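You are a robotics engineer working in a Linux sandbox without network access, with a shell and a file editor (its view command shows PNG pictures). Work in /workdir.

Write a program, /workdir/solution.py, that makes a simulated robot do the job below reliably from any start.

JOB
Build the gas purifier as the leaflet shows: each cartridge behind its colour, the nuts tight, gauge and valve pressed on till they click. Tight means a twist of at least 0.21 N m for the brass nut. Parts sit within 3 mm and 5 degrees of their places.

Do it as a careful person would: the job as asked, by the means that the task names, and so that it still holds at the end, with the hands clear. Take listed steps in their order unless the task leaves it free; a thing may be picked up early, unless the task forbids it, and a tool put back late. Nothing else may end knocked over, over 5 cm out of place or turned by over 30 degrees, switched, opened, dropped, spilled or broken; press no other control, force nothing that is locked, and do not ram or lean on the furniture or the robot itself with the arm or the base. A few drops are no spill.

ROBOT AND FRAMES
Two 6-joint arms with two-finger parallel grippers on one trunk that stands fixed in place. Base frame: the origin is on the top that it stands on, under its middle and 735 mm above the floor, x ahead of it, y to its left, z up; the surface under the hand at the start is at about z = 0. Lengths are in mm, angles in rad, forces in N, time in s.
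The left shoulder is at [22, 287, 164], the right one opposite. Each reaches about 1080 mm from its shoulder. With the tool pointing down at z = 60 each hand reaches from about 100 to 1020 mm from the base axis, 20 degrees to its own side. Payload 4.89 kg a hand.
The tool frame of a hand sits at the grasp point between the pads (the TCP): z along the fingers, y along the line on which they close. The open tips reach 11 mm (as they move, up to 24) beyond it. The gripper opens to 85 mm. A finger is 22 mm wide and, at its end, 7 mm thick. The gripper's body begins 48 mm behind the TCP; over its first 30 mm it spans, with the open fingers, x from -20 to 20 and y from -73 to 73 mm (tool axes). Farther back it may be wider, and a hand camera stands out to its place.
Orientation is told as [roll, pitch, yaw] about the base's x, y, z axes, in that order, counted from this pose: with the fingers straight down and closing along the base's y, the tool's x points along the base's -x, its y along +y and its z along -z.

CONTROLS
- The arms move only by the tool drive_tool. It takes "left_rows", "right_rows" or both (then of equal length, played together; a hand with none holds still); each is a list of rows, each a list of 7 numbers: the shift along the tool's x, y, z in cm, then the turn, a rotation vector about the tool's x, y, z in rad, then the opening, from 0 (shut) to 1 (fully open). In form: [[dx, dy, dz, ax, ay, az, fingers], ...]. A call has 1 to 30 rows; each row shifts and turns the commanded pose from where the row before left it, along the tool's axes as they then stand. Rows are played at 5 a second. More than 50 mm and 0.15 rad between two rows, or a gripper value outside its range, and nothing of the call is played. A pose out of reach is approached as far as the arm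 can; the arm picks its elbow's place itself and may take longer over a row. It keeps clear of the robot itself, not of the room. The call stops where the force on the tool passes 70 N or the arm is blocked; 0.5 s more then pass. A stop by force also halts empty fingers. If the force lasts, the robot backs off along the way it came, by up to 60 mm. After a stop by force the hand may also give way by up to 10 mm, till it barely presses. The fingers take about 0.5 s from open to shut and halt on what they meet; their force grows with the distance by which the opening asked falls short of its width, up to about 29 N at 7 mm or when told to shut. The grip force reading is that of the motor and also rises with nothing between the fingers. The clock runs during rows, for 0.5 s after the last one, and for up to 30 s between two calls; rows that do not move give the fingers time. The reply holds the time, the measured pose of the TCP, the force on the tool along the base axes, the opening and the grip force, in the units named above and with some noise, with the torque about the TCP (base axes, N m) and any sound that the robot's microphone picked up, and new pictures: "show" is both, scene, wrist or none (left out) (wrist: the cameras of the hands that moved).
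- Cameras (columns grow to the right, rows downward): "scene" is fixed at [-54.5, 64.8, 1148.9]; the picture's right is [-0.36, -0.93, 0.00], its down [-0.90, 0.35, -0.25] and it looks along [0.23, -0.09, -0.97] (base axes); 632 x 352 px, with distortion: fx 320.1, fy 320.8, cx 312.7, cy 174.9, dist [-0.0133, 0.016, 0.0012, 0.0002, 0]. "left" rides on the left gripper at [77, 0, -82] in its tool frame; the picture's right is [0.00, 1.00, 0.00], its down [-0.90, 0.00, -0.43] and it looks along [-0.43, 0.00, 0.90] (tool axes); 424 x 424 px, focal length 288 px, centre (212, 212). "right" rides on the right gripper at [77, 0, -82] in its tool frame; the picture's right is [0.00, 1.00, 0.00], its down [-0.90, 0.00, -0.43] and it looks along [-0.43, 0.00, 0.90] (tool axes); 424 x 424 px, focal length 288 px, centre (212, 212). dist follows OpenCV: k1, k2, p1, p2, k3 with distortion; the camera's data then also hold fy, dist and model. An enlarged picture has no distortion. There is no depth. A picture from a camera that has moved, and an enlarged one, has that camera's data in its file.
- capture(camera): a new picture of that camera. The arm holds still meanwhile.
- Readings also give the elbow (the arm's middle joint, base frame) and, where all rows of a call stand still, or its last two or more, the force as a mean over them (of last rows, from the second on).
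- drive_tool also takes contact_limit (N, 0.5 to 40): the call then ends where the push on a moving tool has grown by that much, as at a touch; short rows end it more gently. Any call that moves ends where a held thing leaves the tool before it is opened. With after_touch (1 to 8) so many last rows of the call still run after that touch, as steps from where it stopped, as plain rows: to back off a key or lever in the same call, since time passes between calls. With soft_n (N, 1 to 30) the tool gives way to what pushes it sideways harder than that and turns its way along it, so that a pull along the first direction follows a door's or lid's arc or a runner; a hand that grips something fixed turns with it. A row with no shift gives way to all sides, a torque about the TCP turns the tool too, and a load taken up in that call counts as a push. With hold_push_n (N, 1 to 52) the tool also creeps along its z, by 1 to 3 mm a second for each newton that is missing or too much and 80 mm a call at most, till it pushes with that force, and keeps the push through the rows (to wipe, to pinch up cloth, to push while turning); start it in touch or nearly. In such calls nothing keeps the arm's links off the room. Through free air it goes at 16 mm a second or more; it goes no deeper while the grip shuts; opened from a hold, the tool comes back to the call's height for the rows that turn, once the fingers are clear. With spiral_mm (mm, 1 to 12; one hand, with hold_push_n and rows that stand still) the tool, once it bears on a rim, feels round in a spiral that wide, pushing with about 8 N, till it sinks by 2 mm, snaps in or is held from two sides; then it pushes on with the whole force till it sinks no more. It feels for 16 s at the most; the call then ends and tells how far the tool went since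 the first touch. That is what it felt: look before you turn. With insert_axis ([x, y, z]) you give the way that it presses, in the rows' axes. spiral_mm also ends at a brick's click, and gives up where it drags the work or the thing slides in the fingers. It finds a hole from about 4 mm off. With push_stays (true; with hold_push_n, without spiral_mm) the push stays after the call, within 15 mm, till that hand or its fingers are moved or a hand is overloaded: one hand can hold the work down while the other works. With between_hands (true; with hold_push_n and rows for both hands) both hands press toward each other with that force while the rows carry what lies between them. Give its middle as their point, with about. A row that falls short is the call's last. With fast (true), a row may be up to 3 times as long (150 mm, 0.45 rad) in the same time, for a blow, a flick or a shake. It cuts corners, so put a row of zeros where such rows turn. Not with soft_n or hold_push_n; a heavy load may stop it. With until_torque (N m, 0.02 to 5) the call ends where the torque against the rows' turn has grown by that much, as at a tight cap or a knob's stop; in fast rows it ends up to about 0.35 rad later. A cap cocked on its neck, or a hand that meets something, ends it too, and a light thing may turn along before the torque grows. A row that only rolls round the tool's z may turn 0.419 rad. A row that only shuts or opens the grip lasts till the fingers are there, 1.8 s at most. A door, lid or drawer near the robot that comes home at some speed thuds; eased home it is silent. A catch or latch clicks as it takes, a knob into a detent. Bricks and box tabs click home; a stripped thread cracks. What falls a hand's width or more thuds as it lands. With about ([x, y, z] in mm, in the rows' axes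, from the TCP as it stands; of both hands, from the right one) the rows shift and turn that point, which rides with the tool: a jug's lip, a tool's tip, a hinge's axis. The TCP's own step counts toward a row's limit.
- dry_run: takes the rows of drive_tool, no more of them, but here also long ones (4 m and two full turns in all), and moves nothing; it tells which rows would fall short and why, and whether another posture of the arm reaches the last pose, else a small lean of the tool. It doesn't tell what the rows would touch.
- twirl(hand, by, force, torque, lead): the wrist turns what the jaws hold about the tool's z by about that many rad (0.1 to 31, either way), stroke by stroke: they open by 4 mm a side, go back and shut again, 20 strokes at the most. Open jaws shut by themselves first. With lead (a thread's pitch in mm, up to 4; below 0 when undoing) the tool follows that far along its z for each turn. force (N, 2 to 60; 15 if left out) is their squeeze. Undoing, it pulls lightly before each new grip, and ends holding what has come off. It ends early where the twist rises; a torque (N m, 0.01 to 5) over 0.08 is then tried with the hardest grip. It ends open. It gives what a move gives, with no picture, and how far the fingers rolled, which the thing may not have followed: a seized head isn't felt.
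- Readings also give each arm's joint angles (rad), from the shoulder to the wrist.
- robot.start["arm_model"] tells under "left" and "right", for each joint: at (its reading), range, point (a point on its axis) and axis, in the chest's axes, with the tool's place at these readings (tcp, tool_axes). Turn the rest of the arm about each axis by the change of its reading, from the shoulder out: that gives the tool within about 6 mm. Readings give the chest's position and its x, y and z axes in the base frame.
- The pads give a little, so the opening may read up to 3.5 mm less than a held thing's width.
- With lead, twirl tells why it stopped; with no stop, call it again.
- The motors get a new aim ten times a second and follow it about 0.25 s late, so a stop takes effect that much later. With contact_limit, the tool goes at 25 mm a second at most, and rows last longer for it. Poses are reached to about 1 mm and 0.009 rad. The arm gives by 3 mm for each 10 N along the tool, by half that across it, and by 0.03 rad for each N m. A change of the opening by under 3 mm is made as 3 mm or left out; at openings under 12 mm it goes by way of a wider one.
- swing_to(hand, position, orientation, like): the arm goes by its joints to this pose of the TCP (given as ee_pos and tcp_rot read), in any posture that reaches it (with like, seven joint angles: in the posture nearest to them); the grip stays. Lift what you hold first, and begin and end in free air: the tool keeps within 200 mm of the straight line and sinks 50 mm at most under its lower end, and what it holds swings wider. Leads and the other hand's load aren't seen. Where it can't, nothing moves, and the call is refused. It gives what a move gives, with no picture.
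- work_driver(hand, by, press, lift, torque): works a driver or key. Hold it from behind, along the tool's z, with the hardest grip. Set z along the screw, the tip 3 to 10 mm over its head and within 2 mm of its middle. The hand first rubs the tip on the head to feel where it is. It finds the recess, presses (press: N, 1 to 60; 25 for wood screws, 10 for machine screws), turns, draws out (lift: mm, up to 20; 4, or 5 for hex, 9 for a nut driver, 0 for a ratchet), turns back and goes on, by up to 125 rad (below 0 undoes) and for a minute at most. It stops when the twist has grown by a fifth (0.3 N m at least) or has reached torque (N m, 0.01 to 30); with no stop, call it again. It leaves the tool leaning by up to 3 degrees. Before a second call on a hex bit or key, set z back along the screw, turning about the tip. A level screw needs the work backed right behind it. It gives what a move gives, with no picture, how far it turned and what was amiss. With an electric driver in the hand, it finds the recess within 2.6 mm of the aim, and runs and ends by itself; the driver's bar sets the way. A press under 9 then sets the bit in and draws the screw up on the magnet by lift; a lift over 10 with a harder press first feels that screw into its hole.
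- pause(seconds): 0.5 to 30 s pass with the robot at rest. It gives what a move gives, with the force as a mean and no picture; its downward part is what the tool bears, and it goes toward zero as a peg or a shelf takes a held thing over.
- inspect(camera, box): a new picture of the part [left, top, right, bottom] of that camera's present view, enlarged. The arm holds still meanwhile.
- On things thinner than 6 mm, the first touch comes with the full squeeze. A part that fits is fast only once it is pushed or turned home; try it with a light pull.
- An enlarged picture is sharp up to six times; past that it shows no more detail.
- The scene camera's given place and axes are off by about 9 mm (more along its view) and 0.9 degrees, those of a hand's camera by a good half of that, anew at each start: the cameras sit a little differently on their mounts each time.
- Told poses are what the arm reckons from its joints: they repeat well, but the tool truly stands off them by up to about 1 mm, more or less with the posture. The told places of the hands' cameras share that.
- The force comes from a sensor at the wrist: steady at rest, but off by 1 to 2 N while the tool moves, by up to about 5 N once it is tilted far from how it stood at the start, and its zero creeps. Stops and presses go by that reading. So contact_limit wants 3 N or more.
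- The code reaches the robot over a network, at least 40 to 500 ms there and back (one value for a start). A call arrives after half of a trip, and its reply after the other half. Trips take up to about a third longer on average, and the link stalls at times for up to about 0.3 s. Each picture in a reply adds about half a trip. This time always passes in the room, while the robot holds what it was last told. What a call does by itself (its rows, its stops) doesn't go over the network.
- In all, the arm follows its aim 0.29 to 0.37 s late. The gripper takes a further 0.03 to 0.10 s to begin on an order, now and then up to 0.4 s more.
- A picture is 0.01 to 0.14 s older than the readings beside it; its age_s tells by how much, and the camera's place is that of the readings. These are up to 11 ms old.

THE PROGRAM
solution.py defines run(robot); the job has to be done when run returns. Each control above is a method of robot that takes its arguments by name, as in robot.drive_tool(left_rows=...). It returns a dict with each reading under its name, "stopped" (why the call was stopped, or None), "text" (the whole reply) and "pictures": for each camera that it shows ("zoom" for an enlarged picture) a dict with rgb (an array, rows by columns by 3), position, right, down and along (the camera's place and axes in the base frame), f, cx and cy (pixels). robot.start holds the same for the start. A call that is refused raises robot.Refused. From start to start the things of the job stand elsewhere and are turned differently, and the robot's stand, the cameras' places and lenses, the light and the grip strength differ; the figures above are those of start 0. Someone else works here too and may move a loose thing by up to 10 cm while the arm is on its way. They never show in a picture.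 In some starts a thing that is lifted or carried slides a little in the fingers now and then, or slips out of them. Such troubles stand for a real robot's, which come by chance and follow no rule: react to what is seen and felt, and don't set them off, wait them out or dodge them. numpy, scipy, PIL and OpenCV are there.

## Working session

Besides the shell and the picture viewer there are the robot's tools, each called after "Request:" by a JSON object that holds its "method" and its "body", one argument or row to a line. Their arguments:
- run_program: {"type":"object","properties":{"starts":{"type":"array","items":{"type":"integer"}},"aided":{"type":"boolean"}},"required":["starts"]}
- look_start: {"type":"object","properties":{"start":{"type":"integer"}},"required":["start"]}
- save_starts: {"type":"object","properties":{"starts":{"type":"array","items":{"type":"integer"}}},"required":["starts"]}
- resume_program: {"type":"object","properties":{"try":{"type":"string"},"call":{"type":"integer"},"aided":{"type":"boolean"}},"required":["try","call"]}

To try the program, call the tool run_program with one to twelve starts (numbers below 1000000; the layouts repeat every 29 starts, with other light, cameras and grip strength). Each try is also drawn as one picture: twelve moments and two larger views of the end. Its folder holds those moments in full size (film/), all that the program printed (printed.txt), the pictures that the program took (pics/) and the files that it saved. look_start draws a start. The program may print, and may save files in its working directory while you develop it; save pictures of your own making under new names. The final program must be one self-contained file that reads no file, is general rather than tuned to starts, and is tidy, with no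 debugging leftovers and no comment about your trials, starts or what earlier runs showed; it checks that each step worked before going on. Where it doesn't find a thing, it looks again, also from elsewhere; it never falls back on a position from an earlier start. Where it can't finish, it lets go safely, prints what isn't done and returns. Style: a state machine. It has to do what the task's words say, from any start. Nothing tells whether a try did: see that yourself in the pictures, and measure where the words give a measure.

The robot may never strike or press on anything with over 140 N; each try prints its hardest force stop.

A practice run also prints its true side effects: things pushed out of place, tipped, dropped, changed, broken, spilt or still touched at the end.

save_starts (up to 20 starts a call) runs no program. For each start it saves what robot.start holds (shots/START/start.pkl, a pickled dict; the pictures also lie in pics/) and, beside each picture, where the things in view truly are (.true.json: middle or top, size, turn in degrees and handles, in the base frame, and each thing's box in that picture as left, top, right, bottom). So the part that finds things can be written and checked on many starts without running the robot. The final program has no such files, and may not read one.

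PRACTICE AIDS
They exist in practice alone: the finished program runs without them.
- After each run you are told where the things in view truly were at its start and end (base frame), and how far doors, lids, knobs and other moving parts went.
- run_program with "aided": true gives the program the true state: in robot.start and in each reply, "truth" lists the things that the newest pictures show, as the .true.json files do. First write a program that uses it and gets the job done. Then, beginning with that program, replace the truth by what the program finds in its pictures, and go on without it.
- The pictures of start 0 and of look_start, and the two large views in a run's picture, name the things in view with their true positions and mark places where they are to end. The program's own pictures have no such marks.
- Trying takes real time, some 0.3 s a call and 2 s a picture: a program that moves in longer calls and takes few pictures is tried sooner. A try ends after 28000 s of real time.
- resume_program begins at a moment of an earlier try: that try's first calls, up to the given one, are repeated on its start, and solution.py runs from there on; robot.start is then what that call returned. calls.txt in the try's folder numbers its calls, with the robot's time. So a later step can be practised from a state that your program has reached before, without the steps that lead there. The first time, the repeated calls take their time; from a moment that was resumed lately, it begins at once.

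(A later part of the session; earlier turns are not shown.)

```bash
cd /workdir && cat src/d3_parts.py src/d4_finding.py
```

```text
# ---------------------------------------------------------------- the parts

@dataclass(frozen=True)
class Drum:
    """A cylinder on a part's axis, from `low` to `high` over the part's foot."""
    low: float
    high: float
    radius: float
    colour: str
    bevel: float = 1.0
    face: str = ""


@dataclass(frozen=True)
class Kind:
    """A part's shape from its foot up, with its widest drum last, and the height of its foot when fitted."""
    name: str
    drums: tuple
    bore: float
    seat: float
    lying_pitch: float = 0.0

    @property
    def height(self):
        return self.drums[-1].high

    @property
    def radius(self):
        return self.drums[-1].radius

    @property
    def band(self):
        """The stretch of its length by which it is gripped."""
        return np.linspace(max(self.drums[-1].low, self.height - 30), self.height, 15)

    @property
    def opening(self):
        return 2 * self.radius + 22


CARTRIDGES = {colour: Kind(f"{name} cartridge", (Drum(0, 84, 15, colour),), 4.9, 38.0)
              for name, colour in zip(("drying", "oxygen", "carbon"), LABEL_COLOURS)}
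SLEEVE = Kind("sleeve", (Drum(0, 100, 23.5, "clear", 0.2),), 20.0, 30.0)
LID = Kind("lid", (Drum(0, 7, 19.5, "black", 2.5), Drum(7, 21, 25, "black")), 5.0, 123.0)
NUT = Kind("brass nut", (Drum(0, 5, 9, "brass"), Drum(5, 17, 14, "brass", 1.5)), 4.4, 144.0)
GAUGE = Kind("gauge", (Drum(0, 17.5, 11.5, "brass"), Drum(17.5, 36, 20, "steel", 1.0, "dial")), 0.0, 35.0, 0.42)
VALVE = Kind("relief valve", (Drum(0, 17, 11.5, "brass"), Drum(17, 24, 9, "brass"), Drum(24, 40, 14, "red")),
             0.0, 35.0, 0.1)
FASTENERS = (NUT, GAUGE, VALVE)
TALL_PARTS = [*CARTRIDGES.values(), *[SLEEVE] * 3]
ALL_PARTS = [*TALL_PARTS, *[LID, NUT] * 3, GAUGE, VALVE]


@dataclass(eq=False)
class Part:
    """One part, with its axis running from its foot to its top."""
    kind: Kind
    foot: np.ndarray
    axis: np.ndarray

    @staticmethod
    def resting(kind, place, axis):
        """The part as it rests on the table with its middle over `place`."""
        flat = np.sqrt(max(1 - axis[2] ** 2, 0.0))
        lowest = min(end * axis[2] - drum.radius * flat for drum in kind.drums for end in (drum.low, drum.high))
        return Part(kind, at_height(at_height(place, 0) - axis * kind.height / 2, -lowest), np.array(axis, float))

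    def at(self, height):
        return self.foot + height * self.axis

    def out_of(self, place, axes):
        """The part, given in the frame with this place and these axes, in the base frame."""
        return Part(self.kind, place + axes @ self.foot, axes @ self.axis)

    def into(self, place, axes):
        return Part(self.kind, (self.foot - place) @ axes, self.axis @ axes)

    @property
    def middle(self):
        return self.at(self.kind.height / 2)

    @property
    def upright(self):
        return self.axis[2] > 0.9

    @property
    def lying(self):
        return abs(self.axis[2]) <= 0.9

    def distance(self, p):
        along = (p - self.middle) @ self.axis
        side = np.sqrt(np.maximum(dot(p - self.middle, p - self.middle) - along ** 2, 0)) - self.kind.radius
        return corner_distance(side, np.abs(along) - self.kind.height / 2)

    def corners(self):
        angles = np.arange(16) * np.pi / 8
        ring = self.kind.radius * np.column_stack([np.cos(angles), np.sin(angles)]) @ across(self.axis)
        return np.vstack([self.foot + ring, self.at(self.kind.height) + ring])

    def balls(self):
        radius, height = self.kind.radius, self.kind.height
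        inset = min(radius / 2, height / 2)
        return balls_along(self.at(inset), self.at(height - inset), np.hypot(radius, inset), 2 + int(height / 25))

    def colours_along(self, eye, rays):
        """The colour that each ray from the eye meets on the part, or '' if it misses."""
        start, speed = (eye - self.foot) @ self.axis, rays @ self.axis
        offset, drift = eye - self.at(start), rays - speed[:, None] * self.axis
        speed = np.where(np.abs(speed) < 1e-9, 1e-9, speed)
        rate = np.maximum(dot(drift, drift), 1e-12)
        closest = -(drift @ offset) / rate
        colours, nearest = np.full(len(rays), "", "U8"), np.full(len(rays), np.inf)
        for drum in self.kind.drums:
            half = np.sqrt(np.maximum(closest ** 2 - (offset @ offset - drum.radius ** 2) / rate, 0))
            first, last = np.sort([(drum.low - start) / speed, (drum.high - start) / speed], 0)
            entry = np.maximum(first, closest - half)
            hit = (entry < np.minimum(last, closest + half)) & (entry < nearest)
            on_top = (first > closest - half) & (speed < 0)
            colours[hit] = np.where(on_top, drum.face or drum.colour, drum.colour)[hit]
            nearest[hit] = entry[hit]
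        return colours


def lying_axis(kind, yaw):
    return np.cos(kind.lying_pitch) * heading(yaw) + np.sin(kind.lying_pitch) * UP


COLOUR_STEPS = {"brass": YELLOWER, "blue": -YELLOWER, "orange": np.array([1.0, -0.2, -0.8]),
                "red": np.array([1.0, -0.5, -0.5]), "black": -LIGHTER, "clear": np.array([-1.5, 0.6, 0.6]),
                "steel": ANY_STEP}


def rim_edges(drum, end, way, eye, inside):
    """The outline of one bevelled end of a drum, and where on it the wall faces the eye."""
    ring = ring_edges(end * UP, UP, drum.radius, inside, int(16 + 2.5 * drum.radius))
    normals = np.cross(ring.tangents, eye - ring.points)
    on_face = np.abs(normals[:, 2:]) > np.abs(dot(normals, ring.outward))[:, None]
    ring.points = ring.points - drum.bevel * np.where(on_face, ring.outward, way * UP)
    ring.outward = unit(ring.outward + way * UP)
    return ring, dot(ring.points * [1, 1, 0], unit(eye - ring.points)) / drum.radius


def part_edges(kind, eye):
    """The edges of a part that show from the eye, in the part's own frame."""
    pieces = []
    for drum in kind.drums:
        inside = COLOUR_STEPS[drum.colour]
        own = [flank_edges((drum.low + drum.bevel) * UP, UP, drum.high - drum.low - 2 * drum.bevel, drum.radius,
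                           eye, inside, 2.0)]
        for end, way in ((drum.low, -1), (drum.high, 1)):
            ring, faces_eye = rim_edges(drum, end, way, eye, inside)
            own.append(ring.where(faces_eye < 0 if (eye[2] - end) * way > 0 else faces_eye > 0))
        own = Edges.join(own)
        for other in kind.drums:
            if other is not drum:
                own = own.where(~hidden_by(own, eye, (other.low - 1.5) * UP, UP, other.high - other.low + 3,
                                           other.radius + 0.5))
        pieces.append(own)
    end = kind.height if eye[2] > kind.height else 0.0
    if kind is SLEEVE:
        rim = ring_edges(end * UP, UP, kind.radius, ANY_STEP, 60)
        pieces += [rim.where(facing(rim, eye) > 0), ring_edges(end * UP, UP, kind.bore, ANY_STEP, 60)]
    elif kind.bore and abs(unit(eye - end * UP)[2]) > 0.4:
        pieces.append(ring_edges(end * UP, UP, kind.bore, -LIGHTER, 20))
    return Edges.join(pieces)


# ---------------------------------------------------------------- finding parts

GRID_STEP = 4.0
TABLE_GRID = np.stack(np.meshgrid(np.arange(-100, 1060, GRID_STEP), np.arange(-760, 760, GRID_STEP),
                                  indexing="ij"), -1)
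NO_SHIFT = np.zeros((1, 3))
GOOD_LIKENESS, FAINT_LIKENESS, NO_LIKENESS = 0.5, 0.27, 0.1


def likeness_in(view, usable, part, shifts):
    """How like the part each shifted place looks, from -1 to 1, and how much of it shows."""
    sight = part.middle - view.place
    if sight @ view.axes[:, 2] < 0.55 * np.linalg.norm(sight):
        return np.zeros(len(shifts)), np.zeros(len(shifts))
    spacing = max(part.kind.radius / 5, 3.0)
    half = int(np.hypot(part.kind.radius, part.kind.height / 2) / spacing) + 5
    steps = np.arange(-half, half + 1) * spacing
    first, second = across(unit(sight))
    screen = part.middle + steps[:, None, None] * first + steps[None, :, None] * second
    colours = part.colours_along(view.place, screen.reshape(-1, 3) - view.place).reshape(screen.shape[:2])
    inside = colours != ""
    off = ndimage.distance_transform_edt(~inside)
    round_it = (off > 1.5) & (off < 3.2)
    colours[round_it] = "table"
    agreeing, shown = np.zeros((2, 2, len(shifts)))
    for colour in np.unique(colours[inside | round_it]):
        pixels = view.project(screen[colours == colour] + shifts[:, None])
        weights = view.sample(usable, pixels)
        agreeing[int(colour == "table")] += dot(weights, view.sample(view.colour(colour), pixels))
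        shown[int(colour == "table")] += weights.sum(1)
    share = shown[0] / inside.sum() * shown[1] / round_it.sum()
    return (agreeing / np.maximum(shown, 1e-6)).sum(0) - 1, share / max(view.pixel_size(part.middle), 1.0)


def likeness(masked_views, part, shifts=NO_SHIFT):
    scores, weights = np.moveaxis([likeness_in(view, usable, part, shifts) for view, usable in masked_views], 1, 0)
    return (scores * weights).sum(0) / (weights.sum(0) + 0.15)


def colour_spots(masked_views, colour, z, count):
    """The places at this height where the views agree most on a patch of this colour."""
    points = np.concatenate([TABLE_GRID, np.full(TABLE_GRID.shape[:2] + (1,), z)], -1).astype(np.float32)
    total, weight = 0.0, 0.3
    for view, usable in masked_views:
        pixels = view.project(points)
        seen = view.sample(usable, pixels)
        found = seen * view.sample(view.colour(colour), pixels)
        near, wide = (cv2.blur(found, (n, n)) / (cv2.blur(seen, (n, n)) + 1e-3) for n in (5, 25))
        total, weight = total + seen * (near - wide), weight + seen
    evidence = cv2.GaussianBlur(total / weight, (0, 0), 1.0)
    peaks = (evidence == ndimage.maximum_filter(evidence, 9)) & (evidence > 0.12)
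    return points[peaks][np.argsort(-evidence[peaks])[:count]].astype(float)


def settle_on(masked_views, kind, spot, axes):
    """The best resting pose near `spot` of the part's widest drum, of those with these axes."""
    widest = kind.drums[-1]
    offset = (kind.height - widest.low - widest.high) / 2
    best, best_score = None, -np.inf
    steps = np.array([[x, y, 0.0] for x in range(-2, 3) for y in range(-2, 3)])
    for axis in axes:
        part = Part.resting(kind, spot + offset * axis, axis)
        for size in (kind.height / 12, kind.height / 24, 1.5):
            scores = likeness(masked_views, part, size * steps)
            part.foot = part.foot + size * steps[scores.argmax()]
            if scores.max() < 0.15:
                break
        if scores.max() > best_score:
            best, best_score = part, scores.max()
    return best, best_score


def rests_of(kind):
    """The ways a part can rest: groups of axes, each with a handicap for being unusual."""
    both_ends_alike = len(kind.drums) == 1
    yaws = np.arange(0, np.pi if both_ends_alike else 2 * np.pi, np.pi / 8)
    rests = [([UP], 0.0), ([lying_axis(kind, yaw) for yaw in yaws], 0.0 if kind is VALVE else 0.1)]
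    return rests if both_ends_alike else rests + [([-UP], 0.1)]


def sight_parts(views, kinds, known, fixed, least=GOOD_LIKENESS):
    """Finds as many of these kinds of part as show in the views, clear of the `known` parts."""
    masked_views = [(view, view.without(fixed + known)) for view in views]
    guesses = []
    for kind in dict.fromkeys(kinds):
        widest = kind.drums[-1]
        for axes, handicap in rests_of(kind):
            sample = Part.resting(kind, np.zeros(3), axes[0])
            on_top = widest.face and sample.upright
            colour = widest.face if on_top else widest.colour if not widest.face else kind.drums[0].colour
            z = sample.at(widest.high if on_top else (widest.low + widest.high) / 2)[2]
            for spot in colour_spots(masked_views, colour, z, kinds.count(kind) + 9):
                shown = [likeness_in(*pair, Part.resting(kind, spot, axes[0]), NO_SHIFT)[1][0] for pair in masked_views]
                part, score = settle_on([masked_views[k] for k in np.argsort(shown)[-5:]], kind, spot, axes)
                guesses.append((score - handicap, part))
    found, wanted = [], list(kinds)
    for score, part in sorted(guesses, key=lambda guess: -guess[0]):
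        core = np.array([part.at(part.kind.height * share) for share in (0.2, 0.5, 0.8)])
        free = all(thing.distance(core).min() > 0.5 * part.kind.radius for thing in fixed + known + found)
        if score > least and free and part.kind in wanted:
            wanted.remove(part.kind)
            found.append(part)
    return found


# ---------------------------------------------------------------- measuring parts

GOOD_EDGES = 0.35


def frame_of(axis):
    return np.column_stack([*across(axis), axis])


def in_front_of(view, part, things):
    """Those of the things that hide some of the part."""
    starts = part.corners()[::2, None]
    lines = starts + np.linspace(0.02, 1, 40)[:, None] ** 2 * (view.place - starts)
    return [thing for thing in things if thing is not part and thing.distance(lines).min() < 0]


def best_shift(view, usable, part, within):
    """The level shift that makes the part most like the view, that likeness, and how much shows there."""
    steps = np.arange(-within, within + 1, 2.0)
    shifts = np.array([[x, y, 0.0] for x in steps for y in steps])
    scores, shown = likeness_in(view, usable, part, shifts)
    best = np.argmax(scores * shown / (shown + 0.15) - 0.002 * np.linalg.norm(shifts, axis=1))
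    return shifts[best], scores[best], shown[best]


def fit_part(view, usable, kind, pose_of, spread):
    """The part whose edges fit best as `pose_of` varies from zero, and the share of them that agree."""
    start = np.zeros(len(spread))
    first_axis = pose_of(start)[1]

    def frame(values):
        foot, axis = pose_of(values)
        return foot, turn_between(first_axis, axis) @ frame_of(first_axis)

    reaches = np.maximum(np.geomspace(3.0, 0.9, 5) / view.pixel_size(pose_of(start)[0]), np.linspace(3, 2, 5))
    values, share = fit_pose([view], lambda eye: part_edges(kind, eye), frame, start, np.array(spread), reaches,
                             usable)
    return Part(kind, *pose_of(values)), share


def measure_resting(view, part, others, within):
    """The part as a close view shows it within that distance of where it was, or None."""
    usable = view.without(in_front_of(view, part, others))
    shift, score, shown = best_shift(view, usable, part, within)

    best, best_share = None, max(GOOD_EDGES, 0.55 - score / 2)
    for start in [shift, np.zeros(3)] + [shift + 3.5 * heading(k * np.pi / 3) for k in range(6)]:
        def pose_of(values):
            axis = yawed(values[2]) @ part.axis
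            return part.middle + start + [*values[:2], 0.0] - axis * part.kind.height / 2, axis

        found, share = fit_part(view, usable, part.kind, pose_of, [5.0, 5.0, 0.3])
        if share > best_share and shown > 0.1:
            best, best_share = found, 1.1 * share
    return best


def measure_seated(view, part, others):
    """The part as the view shows it on its rod or port, higher or lower than it should be, or None."""
    usable = view.without(in_front_of(view, part, others))
    rises = np.arange(-4, 19, 1.0)
    scores, shown = likeness_in(view, usable, part, rises[:, None] * UP)
    best, best_share = None, GOOD_EDGES
    for rise in {0.0, rises[scores.argmax()]}:
        found, share = fit_part(view, usable, part.kind, lambda v: (part.at(rise) + v, UP), [0.15, 0.15, 5.0])
        if share > best_share:
            best, best_share = found, share
    return best


class Grip:
    """A held part and its edges just as they showed when it was taken, in the tool frame."""

    def __init__(self, view, held):
        self.held, frame = held, frame_of(held.axis)
        model = part_edges(held.kind, ((view.place - view.tool_place) @ view.tool_axes - held.foot) @ frame)
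        model = Edges(held.foot + model.points @ frame.T, model.tangents @ frame.T, model.outward @ frame.T,
                      model.inside)
        sighting = sight_edges(view, model, view.tool_place, view.tool_axes, 1.3 / view.pixel_size(view.tool_place))
        self.edges = sighting.edges
        depths = (view.tool_place + self.edges.points @ view.tool_axes.T - view.place) @ view.axes[:, 2:]
        self.edges.points = (view.place + depths * view.rays(sighting.pixels) - view.tool_place) @ view.tool_axes

    def measure(self, view):
        """The part as it lies between the pads now, having slid down or swung, or None."""
        down, pivot = unit(-UP @ view.tool_axes * [1, 0, 1]), self.held.at(self.held.kind.band.mean())

        def motion(values):
            swing = turn([0.0, values[2], 0.0])
            return pivot - swing @ pivot + values[0] * down + values[1] * np.cross(down, [0.0, 1.0, 0.0]), swing

        def pose_of(values):
            shift, swing = motion(values)
            return view.tool_place + view.tool_axes @ shift, view.tool_axes @ swing

        reaches = np.maximum(np.geomspace(1.6, 0.3, 5) / view.pixel_size(view.tool_place), 2.0)
        sight = unit(view.tool_place + view.tool_axes @ pivot - view.place)
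        plainness = min(2.5 * (1 - sight[2] ** 2), 1.0) + 0.02
        best, best_merit = None, 0.0
        for slid, swung in product(np.arange(-3.0, 25.0, 3.0), (0.0, -0.12, 0.12)):
            values, share = fit_pose([view], lambda eye: self.edges, pose_of, np.array([slid, 0.0, swung]),
                                     np.array([3.0 * plainness, 0.15, 0.02]), reaches)
            merit = share / (1 + 0.3 * step_up(abs(values[0]), 1, 3) + 0.4 * step_up(abs(values[2]), 0.03, 0.08))
            if share > GOOD_EDGES and merit > best_merit:
                best, best_merit = self.held.out_of(*motion(values)), merit
        return best
```

```bash
cd /workdir && cat src/f_cell.py src/g_plan.py
```

```text
# ---------------------------------------------------------------- the work cell

PICTURE_SIZE, FOCAL = 424, 288.0
OVER_LEAFLETS = 280.0
PARKING_ANGLES = (0.55, 0.0, -0.55, 0.3, -0.3, -1.1, -1.6, 1.1)


def high_pose(inward, lean=0.0, sway=0.0):
    """Joints that hold the hand high over the table, with the arm turned `inward`."""
    return np.array([inward, 0.0, 1.05, 1.05 + lean, np.pi / 2 - sway, 0.0])


def parked(inward):
    """Joints that hold the whole arm up and out of the other one's way."""
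    return np.array([inward, 0.0, 0.5, 0.5, np.pi / 2, 0.0])


class Cell:
    """The robot and what is known of the things round it."""

    def __init__(self, robot):
        self.robot, self.readings = robot, robot.start
        self.arms = {hand: Arm(self, hand) for hand in HANDS}
        self.floor = OVER_LEAFLETS
        self.manifold, self.boards = None, []
        self.loose, self.fitted, self.lost, self.look_alikes = [], [], [], []
        self.work_places, self.surroundings = [], None
        self.bare_table = None
        self.random = np.random.default_rng(1)

    def call(self, control, **arguments):
        try:
            reply = getattr(self.robot, control)(**arguments)
        except self.robot.Refused as refusal:
            raise Trouble(f"{control} was refused: {refusal}") from refusal
        if "left_ee_pos" in reply:
            self.readings = reply
        return reply

    def fixed(self):
        return self.boards + ([] if self.manifold is None else self.manifold.solids) + self.fitted

    def obstacles(self, ignore=()):
        things = self.fixed() + self.loose + self.lost + self.look_alikes + [self.surroundings]
        return [thing for thing in things if thing is not None and thing not in ignore]

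    @contextmanager
    def supposing(self, part, moved=None):
        """For a moment, takes it that the part were moved there, or gone."""
        loose = self.loose
        self.loose = [other for other in loose if other is not part] + ([moved] if moved else [])
        try:
            yield
        finally:
            self.loose = loose

    def missing(self):
        """The kinds of the parts whose places are not known."""
        kinds = list(ALL_PARTS)
        for part in self.loose + self.fitted:
            kinds.remove(part.kind)
        return kinds

    def lose(self, part):
        """Notes that a part is not where it was; its last place is still kept clear."""
        self.loose = [other for other in self.loose if other is not part]
        self.lost.append(part)

    def add_found(self, parts):
        for part in parts:
            alike = [other for other in self.lost if other.kind is part.kind]
            if alike:
                self.lost.remove(min(alike, key=lambda other: flat_distance(other.middle, part.middle)))
            self.loose.append(part)
        self.widen_work_area(part.middle for part in parts)

    def recheck(self, view):
        """Gives up the loose parts that this view would show well, but does not."""
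        for part in list(self.loose):
            usable = view.without(in_front_of(view, part, self.fixed() + self.loose))
            _, score, shown = best_shift(view, usable, part, 8)
            if score < NO_LIKENESS and min(shown, likeness_in(view, usable, part, NO_SHIFT)[1][0]) > 0.5:
                self.lose(part)

    def sight_missing(self, views, kinds=None, least=GOOD_LIKENESS):
        return sight_parts(views, kinds or self.missing(), self.loose + self.look_alikes, self.fixed(), least)

    def widen_work_area(self, places):
        self.work_places += list(places)
        self.surroundings = Surroundings(self.work_places, [arm.kinematics.foot for arm in self.arms.values()])

    def map_bare_table(self, views):
        """Notes, for each place on the table, how far it is from anything that is not bare table."""
        ground = np.concatenate([TABLE_GRID, np.zeros(TABLE_GRID.shape[:2] + (1,))], -1)
        bare, seen = 0.0, 0.3
        for view in views:
            pixels = view.project(ground)
            usable = view.sample(view.without(self.fixed() + self.loose), pixels)
            bare, seen = bare + usable * view.sample(view.colour("table"), pixels), seen + usable
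        known = np.any([part.distance(ground) < 25 for part in self.loose] + [bare > 0.6 * seen], 0)
        self.bare_table = GRID_STEP * ndimage.distance_transform_edt(known)

    # -- looking

    def look(self, arm, points=None):
        """A new view from this hand, enlarged round `points` if they are given."""
        if points is None:
            picture = self.call("capture", camera=arm.name)["pictures"][arm.name]
        else:
            local = ((points - arm.position) @ arm.axes - CAMERA_PLACE) @ CAMERA_AXES
            pixels = np.clip(PICTURE_SIZE / 2 + FOCAL * local[:, :2] / np.maximum(local[:, 2:], 20), 0, PICTURE_SIZE)
            half = int(np.clip(np.ptp(pixels, axis=0).max() / 2 + 24, 36, PICTURE_SIZE / 2))
            x, y = np.clip((pixels.min(0) + pixels.max(0)) / 2, half, PICTURE_SIZE - half).astype(int).tolist()
            picture = self.call("inspect", camera=arm.name, box=[x - half, y - half, x + half, y + half])
            picture = picture["pictures"]["zoom"]
        return View(picture, arm, self.robot_balls(arm))

    def robot_balls(self, arm):
        """All of the robot that may show in this hand's pictures; only fingers can hide a held part."""
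        own, other = (a.kinematics.balls(a.joints, hand_balls(a.opening)) for a in (arm, self.arms[OTHER[arm.name]]))
        fingers = own.pop("hand") + [0, 0, 0, 1.0]
        rest = NO_LOAD if arm.held else np.vstack([*own.values(), *other.values(), MAST_BALLS])
        return np.vstack([fingers, rest + [0, 0, 0, 7.0]])

    def vantages(self, arm, target, distances, earlier, front=None):
        """Joints from which the camera has a free sight of `target`, the least like the earlier views first.

        With `front`, the camera is on that side of the target."""
        count, draw = 500, self.random.uniform
        axes = np.array([tool_axes(*pair) for pair in zip(draw(-np.pi, np.pi, count), draw(-0.8, 0.6, count))])
        aims = unit(np.column_stack([draw(-0.15, 0.15, count), draw(-0.3, 0.0, count), np.ones(count)]))
        sights = np.einsum("nij,nj->ni", axes, aims @ CAMERA_AXES.T)
        ranges = draw(*distances, count)
        cameras = target - ranges[:, None] * sights
        joints = arm.kinematics.inverse(cameras - axes @ CAMERA_PLACE, axes)
        if front is not None:
            joints[sights @ front > -0.45] = np.nan
        free = arm.clearance(joints, floor=OVER_PARTS) > 15
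        joints, axes, sights, ranges = joints[free], axes[free], sights[free], ranges[free]
        if not len(joints):
            return joints
        steps = np.linspace(20, 260, 25)
        lines = target - steps[:, None] * sights[:, None]
        own, other = arm.kinematics.balls(joints, NO_LOAD), self.arms[OTHER[arm.name]]
        links = np.concatenate([own["post"], own["shoulder"], own["upper"]], 1)
        things = [thing for thing in self.fixed() + self.loose + MAST if thing.distance(target) > 0]
        things.append(Balls(np.vstack(list(other.kinematics.balls(other.joints, NO_LOAD).values()))))
        gaps = np.minimum(np.min([thing.distance(lines) for thing in things], 0) + 15,
                          (np.linalg.norm(lines[:, :, None] - links[:, None, :, :3], axis=-1)
                           - links[:, None, :, 3]).min(2))
        novelty = np.ones(len(joints))
        for view in earlier:
            if view.arm is arm:
                novelty = np.minimum(novelty, np.linalg.norm(sights - unit(target - view.place), axis=1)
                                     + 0.3 * np.linalg.norm(axes[..., 1] - view.tool_axes[:, 1], axis=1)
                                     + np.maximum(np.linalg.norm(target - view.place) - distances[1], 0) / 300)
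        merit = (novelty + 0.04 * np.minimum(gaps.min(1), 25) - ranges / 1000
                 - 0.03 * np.abs(joints - arm.joints).max(1))
        order = np.argsort(-merit)
        return joints[order[gaps.min(1)[order] > 15]]

    def go_to_see(self, arm, target, distances, earlier, front=None):
        """Brings the hand's camera to a new place from which `target` shows; False if there is none."""
        self.park(self.arms[OTHER[arm.name]])
        for joints in self.vantages(arm, target, distances, earlier, front)[:3]:
            if arm.route(joints) is not None:
                arm.travel(joints)
                return True
        return False

    def reach(self, arm, joints):
        """Takes the arm to these joints, with the other one parked to let it; False if it cannot."""
        other = self.arms[OTHER[arm.name]]
        for parking in self.parkings(other):
            if arm.route(joints, other_joints=parking) is not None:
                self.park(other, parking)
                arm.travel(joints)
                return True
        return False

    def parkings(self, arm):
        """The parked postures that the arm can get to, the nearest first."""
        now = arm.joints[0]
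        for inward in [now] + [angle for angle in PARKING_ANGLES if abs(angle - now) > 0.1]:
            if np.abs(arm.joints - parked(inward)).max() < 0.05 or arm.route(parked(inward)) is not None:
                yield parked(inward)

    def park(self, arm, joints=None):
        joints = next(self.parkings(arm), None) if joints is None else joints
        if joints is None:
            raise Trouble(f"the {arm.name} arm cannot get out of the way")
        if np.abs(arm.joints - joints).max() > 0.05:
            arm.travel(joints)


# ---------------------------------------------------------------- planning the handling

PAD_HALF_WIDTH, PAD_LENGTH, OVER_TABLE = 11.0, 37.0, 2.5
AMPLE_ROOM, FAIR_ROOM, SCANT_ROOM = 10.0, 6.0, 2.5
HOVER_MORE, OVER_PIN = 55.0, 25.0
ALL_YAWS = np.arange(24) * np.pi / 12
FITTING_LEANS = (0.0, -0.25, 0.25, -0.5, 0.5)
STEEP_LEANS, MORE_LEANS = (-0.75, -1.0), (-0.9, -1.1, -1.2, -0.65, 0.65, 0.8)


@dataclass(eq=False)
class Seat:
    """A place on the manifold for one part: on the rod or port at `spot`."""
    kind: Kind
    spot: tuple
    done: bool = False


@dataclass
class Stance:
    """A pose of the tool at a part's place, and the straight way out of it."""
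    position: np.ndarray
    axes: np.ndarray
    way: np.ndarray
    clear: float
    far: float
    room: float = 0.0

    def backed(self, distance):
        return self.position + distance * self.way

    def far_joints(self, arm):
        return arm.kinematics.inverse(self.backed(self.far), self.axes)


@dataclass
class Plan:
    """How one arm takes a part to its seat or, with no seat, to a better place on the table."""
    arm: Arm
    parking: np.ndarray
    part: Part
    hold: Part
    pick: Stance
    place: Stance
    seat: Seat = None

    @property
    def room(self):
        return min(self.pick.room, self.place.room)

    @property
    def outcome(self):
        return self.hold.out_of(self.place.position, self.place.axes)


def finger_tips(opening):
    return np.array([[x, 0.0, tip_reach(opening)] for x in (-PAD_HALF_WIDTH, PAD_HALF_WIDTH)])


def hold_for(part, axes, leans):
    """The part in the tool frame, as much on the pads as the table allows at each of these leans."""
    kind, tips = part.kind, finger_tips(2 * part.kind.radius)
    hold = Part(kind, -kind.band.mean() * (part.axis @ axes), part.axis @ axes)
    shifts = np.array([[x, 0.0, z] for x in np.arange(-14, 14.5) for z in np.arange(-5, 40, 0.5)])
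    band = hold.foot + kind.band[:, None] * hold.axis + shifts[:, None]
    depth = np.minimum(PAD_HALF_WIDTH - np.abs(band[..., 0]),
                       PAD_LENGTH / 2 - np.abs(band[..., 2] - tips[0, 2] + PAD_LENGTH / 2))
    on_pads = step_up(depth, 0.0, 1.5).mean(1)
    for lean in leans:
        up = tool_axes(0.0, lean)[2]
        on_pads *= (tips @ up).min() - (hold.corners() @ up).min() - shifts @ up >= OVER_TABLE
    best = np.argmax(on_pads - 0.006 * np.abs(shifts[:, 0]) + 0.001 * shifts[:, 2])
    hold.foot = hold.foot + shifts[best]
    return hold if on_pads[best] > 0.45 else None


def best_of(plans, enough=AMPLE_ROOM):
    """The first plan with enough room, or else the roomiest, or None."""
    best = None
    for plan in plans:
        if best is None or plan.room > best.room:
            best = plan
        if best.room >= enough:
            break
    return best


class Planner:
    """Finds grasps and ways for the cell as it stands now; a thorough one tries more turns of the tool."""

    def __init__(self, cell, shunned, thorough=False):
        self.cell, self.shunned = cell, shunned
        self.yaws = np.arange(72) * np.pi / 36 if thorough else ALL_YAWS
        self.leans = FITTING_LEANS + STEEP_LEANS + (MORE_LEANS if thorough else ())
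        self.known_parkings, self.known_fits, self.known_outcomes = {}, {}, {}

    def crews(self):
        """Each arm with each parked posture of the other."""
        for hand in ("right", "left"):
            if hand not in self.known_parkings:
                self.known_parkings[hand] = list(self.cell.parkings(self.cell.arms[OTHER[hand]]))
            for parking in self.known_parkings[hand]:
                yield self.cell.arms[hand], parking

    def stances(self, arm, parking, hold, poses, ignore, lift=None):
        """The stances that put the held part's foot as in `poses` (foot, tool axes), the best first."""
        options, corners, tips = [], hold.corners(), finger_tips(30)
        for foot, axes in poses:
            for way in [UP] + ([-axes[:, 2]] if lift is None and axes[2, 2] > -0.99 else []):
                clear = (corners @ (way @ axes)).max() - (tips @ (way @ axes)).min() + 12
                options.append(Stance(foot - axes @ hold.foot, axes, way, clear, max(lift or 0.0, clear + HOVER_MORE)))
        places = np.array([option.backed(np.linspace(0, option.far, 5)[:, None]) for option in options])
        turns = np.array([[option.axes] * 5 for option in options])
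        joints = arm.kinematics.inverse(places, turns)
        joints[np.ptp(joints[..., 5], axis=1) > 2] = np.nan
        joints[np.isnan(joints).any((1, 2))] = np.nan
        rooms = arm.clearance(joints.reshape(-1, 6), hand_balls(hold.kind.opening), ignore, parking, None)
        rooms = rooms.reshape(len(options), -1).min(1)
        if lift is None and rooms.max() >= SCANT_ROOM:
            rooms = np.minimum(rooms, self.load_room(hold, places, turns, ignore))
        for option, room in zip(options, rooms):
            failures = sum(hand == arm.name and np.linalg.norm(option.position - position) < 30
                           and np.abs(option.axes - axes).max() < 0.3 for hand, position, axes in self.shunned)
            option.room = min(room, SCANT_ROOM + 0.75 - 0.5 * failures) if failures else room
        rooms = np.array([option.room for option in options])
        merit = np.minimum(rooms, 25) - np.nan_to_num(np.abs(joints[:, 0, 5] - arm.joints[5]) + np.abs(joints[:, 0, 5]))
        return [options[k] for k in np.argsort(-merit) if rooms[k] >= SCANT_ROOM]

    def load_room(self, hold, places, turns, ignore):
        """Room round the held part on its way up; it need not have more than where it rests."""
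        load = hold.balls()
        centres = places[:, :, None] + np.einsum("...ij,nj->...ni", turns, load[:, :3])
        balls = np.concatenate([centres, np.broadcast_to(load[:, 3:], centres.shape[:-1] + (1,))], -1)
        gaps = least_gap(MAST + self.cell.obstacles(ignore), [balls.reshape(-1, len(load), 4)]).reshape(len(places), -1)
        return np.where(gaps < gaps[:, :1] - 2, gaps, np.inf).min(1)

    def stack_at(self, seat):
        """The seat's rod or port and the parts that are on it."""
        pin = self.cell.manifold.pins[seat.spot]
        return [pin] + [part for part in self.cell.fitted if flat_distance(part.foot, pin.place) < 10]

    def fit_stances(self, arm, parking, hold, lean, seat):
        key = (arm.name, parking[0], lean, seat)
        if key not in self.known_fits:
            foot = self.cell.manifold.point([*seat.spot, seat.kind.seat], arm.name)
            stack = self.stack_at(seat)
            self.known_fits[key] = self.stances(arm, parking, hold, [(foot, tool_axes(yaw, lean)) for yaw in self.yaws],
                                                stack, stack[0].top - seat.kind.seat + OVER_PIN)
        return self.known_fits[key]

    @staticmethod
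    def gets_to(arm, parking, pick, kind):
        """Whether the arm has a free way to the part."""
        return arm.route(pick.far_joints(arm), riding=riding_balls(kind.opening), other_joints=parking) is not None

    @staticmethod
    def gets_on(plan):
        """Whether the arm has a free way on with the part."""
        arm, riding = plan.arm, riding_balls(2 * plan.part.kind.radius, plan.hold)
        return arm.route(plan.place.far_joints(arm), plan.pick.far_joints(arm), riding=riding, ignore=[plan.part],
                         other_joints=plan.parking) is not None

    def fits(self, part, seat):
        """Plans that take the part straight to its seat. What is screwed or pressed is held upright."""
        if not part.upright:
            return
        for lean in (0.0,) if part.kind in FASTENERS else FITTING_LEANS:
            hold = hold_for(part, tool_axes(0.0, lean), [lean])
            for arm, parking in self.crews() if hold else ():
                places = self.fit_stances(arm, parking, hold, lean, seat)
                poses = [(part.foot, tool_axes(yaw, lean)) for yaw in self.yaws]
                picks = self.stances(arm, parking, hold, poses, [part]) if places else []
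                plans = (Plan(arm, parking, part, hold, pick, place, seat) for pick, place in zip(picks[:3], places * 3)
                         if self.gets_to(arm, parking, pick, part.kind))
                yield from islice(filter(self.gets_on, plans), 1)

    def free_spots(self, part):
        """Places on the bare table that are well clear of everything, the handiest first."""
        spots = np.concatenate([TABLE_GRID, np.full(TABLE_GRID.shape[:2] + (1,), 15.0)], -1)[::5, ::5]
        inside = ConvexHull(np.array(self.cell.work_places)[:, :2]).equations
        bases = [Post(arm.kinematics.foot, 190.0, 100.0) for arm in self.cell.arms.values()]
        gaps = np.min([thing.distance(spots) for thing in self.cell.obstacles([part]) + MAST + bases], 0)
        gaps = np.minimum(gaps, self.cell.bare_table[::5, ::5] + 25) - part.kind.radius
        free = (gaps > 45) & ((spots[..., :2] @ inside[:, :2].T + inside[:, 2]).max(-1) < 30)
        away = np.linalg.norm(spots - at_height(part.middle, 15), axis=-1)
        free &= (away > 50) | (not part.upright)
        cost = away - 4 * np.minimum(gaps, 90)
        chosen = []
        for spot in spots[free][np.argsort(cost[free])]:
            if all(flat_distance(spot, other) > 55 for other in chosen):
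                chosen.append(spot)
        return chosen

    def handy_spots(self, part, seat):
        """The free spots at which an arm that reaches the seat can take the part upright, and its room at the seat."""
        spots, handy, seat_room = self.free_spots(part)[:40], set(), 0.0
        hold = hold_for(Part.resting(part.kind, np.zeros(3), UP), tool_axes(0.0), [0.0])
        poses = [(at_height(spot, 0), tool_axes(yaw)) for spot in spots for yaw in ALL_YAWS[1::6]]
        for hand in HANDS if spots else ():
            for arm, parking in self.crews():
                places = self.fit_stances(arm, parking, hold, 0.0, seat) if arm.name == hand else []
                if places and self.gets_to(arm, parking, places[0], part.kind):
                    picks = [s for s in self.stances(arm, parking, hold, poses, [part]) if s.room >= 1.5 * AMPLE_ROOM]
                    handy |= {k for k, spot in enumerate(spots) for s in picks if flat_distance(s.position, spot) < 20}
                    seat_room = max(seat_room, places[0].room)
                    break
        return [spots[k] for k in sorted(handy)], seat_room

    def turns(self, part):
        """Ways to take the part up and set it down: tool yaws, the lean at first and the lean at last."""
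        if part.upright:
            return [(self.yaws, lean, lean) for lean in self.leans]
        if part.lying:
            yaw, rise = np.arctan2(part.axis[1], part.axis[0]), np.arccos(part.axis[2])
            swings = [([yaw], rise), ([yaw + np.pi], -rise)]
        else:
            yaw, swings = None, [(self.yaws, np.pi / 2), (self.yaws, -np.pi / 2)]
        turns = [(yaws, *(lean, lean - abs(swing))[::-int(np.sign(swing))])
                 for lean in (0.55, 0.4, 0.7) for yaws, swing in swings]
        return turns + ([([yaw, yaw + np.pi], lean, lean) for lean in (0.0, -0.4, 0.4)] if part.lying else [])

    def moves(self, part, spots, helps):
        """Plans that set the part down on one of the spots so that it `helps`, nearer to upright if they can."""
        for yaws, lean, last_lean in self.turns(part) if spots else ():
            hold = hold_for(part, tool_axes(yaws[0], lean), [lean, last_lean])
            for arm, parking in self.crews() if hold else ():
                poses = [(part.foot, tool_axes(yaw, lean)) for yaw in yaws
                         if np.allclose(tool_axes(yaw, lean) @ hold.axis, part.axis, atol=0.05)]
                picks = [pick for pick in self.stances(arm, parking, hold, poses, [part])[:3]
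                         if self.gets_to(arm, parking, pick, part.kind)]
                plans = (Plan(arm, parking, part, hold, picks[0], place)
                         for place in self.rests(arm, parking, part, hold, last_lean, spots)) if picks else ()
                yield from islice((plan for plan in islice(plans, 24) if helps(plan) and self.gets_on(plan)), 1)

    def rests(self, arm, parking, part, hold, lean, spots):
        """Stances that set the held part down on the spots: a few for each, ample room first."""
        scant = []
        for spot in spots:
            poses = [(Part.resting(part.kind, spot, axes @ hold.axis).foot, axes)
                     for axes in (tool_axes(yaw, lean) for yaw in ALL_YAWS[::2])]
            places = [place for place in self.stances(arm, parking, hold, poses, [part]) if place.way is UP]
            for place in places[:6 if hold.out_of(*poses[0]).lying else 1]:
                if place.room >= AMPLE_ROOM:
                    yield place
                else:
                    scant.append(place)
        yield from scant

    def put_back(self, plan):
        """A plan that sets the part in the hand down as it rested before, on its old place or a free one, or None."""
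        arm, part, pick = plan.arm, plan.part, plan.pick
        hold, lean = part.into(pick.position, pick.axes), -np.arcsin(pick.axes[2, 0])
        for place in islice(self.rests(arm, plan.parking, part, hold, lean, [part.middle] + self.free_spots(part)), 30):
            if arm.route(place.far_joints(arm)) is not None:
                return Plan(arm, plan.parking, part, hold, pick, place)
        return None

    def afterwards(self, move, question):
        """The answer of a planner for the cell as the move would leave it."""
        key = (move.part, *np.round([*move.outcome.foot, *10 * move.outcome.axis]))
        if key not in self.known_outcomes:
            moved = move.outcome
            with self.cell.supposing(move.part, moved):
                self.known_outcomes[key] = question(Planner(self.cell, self.shunned), moved)
        return self.known_outcomes[key]

    def relays(self, part, seat):
        """Moves after which the part is easy to fit, or at least one turn nearer to upright."""
        def progress(planner, moved):
            if moved.upright:
                return planner.fit_room(moved, seat) >= min(AMPLE_ROOM, seat_room - 1)
            return not part.lying or any(planner.moves(moved, spots[:6], lambda move: move.outcome.upright))

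        spots, seat_room = self.handy_spots(part, seat)
        return self.moves(part, spots, lambda move: self.afterwards(move, progress))

    def clearings(self, pairs):
        """Moves that take away another part that bars the way to one of these parts or seats."""
        def unbarred(planner, _=None):
            return any(planner.fit_room(part, seat) > 0 or (not part.upright and any(planner.relays(part, seat)))
                       for part, seat in pairs if part in self.cell.loose)

        places = [part.middle for part, _ in pairs] + [self.stack_at(seat)[0].place for _, seat in pairs]
        places += [arm.kinematics.foot for arm in self.cell.arms.values()]
        gaps = {other: min(flat_distance(other.middle, place) for place in places) for other in self.cell.loose}
        for other in sorted(gaps, key=gaps.get):
            with self.cell.supposing(other):
                bars = gaps[other] < 260 and unbarred(Planner(self.cell, self.shunned))
            if bars:
                self.known_outcomes = {}
                yield from self.moves(other, self.free_spots(other), lambda move: self.afterwards(move, unbarred))

    def fit_room(self, part, seat):
        plan = best_of(self.fits(part, seat))
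        return plan.room if plan else 0.0

    def next_plan(self, seats):
        """The best next move toward filling one of these seats, or None."""
        pairs = [(part, seat) for seat in seats for part in self.cell.loose if part.kind is seat.kind]
        first_pairs = list({part: seat for part, seat in reversed(pairs)}.items())
        plan = best_of(plan for pair in first_pairs for plan in self.fits(*pair))
        if plan is None or plan.pick.room < AMPLE_ROOM:
            move = best_of(move for pair in first_pairs for move in self.relays(*pair))
            if move and (plan is None or move.room > plan.room + 4):
                return move
        return plan or best_of(self.clearings(first_pairs))
```

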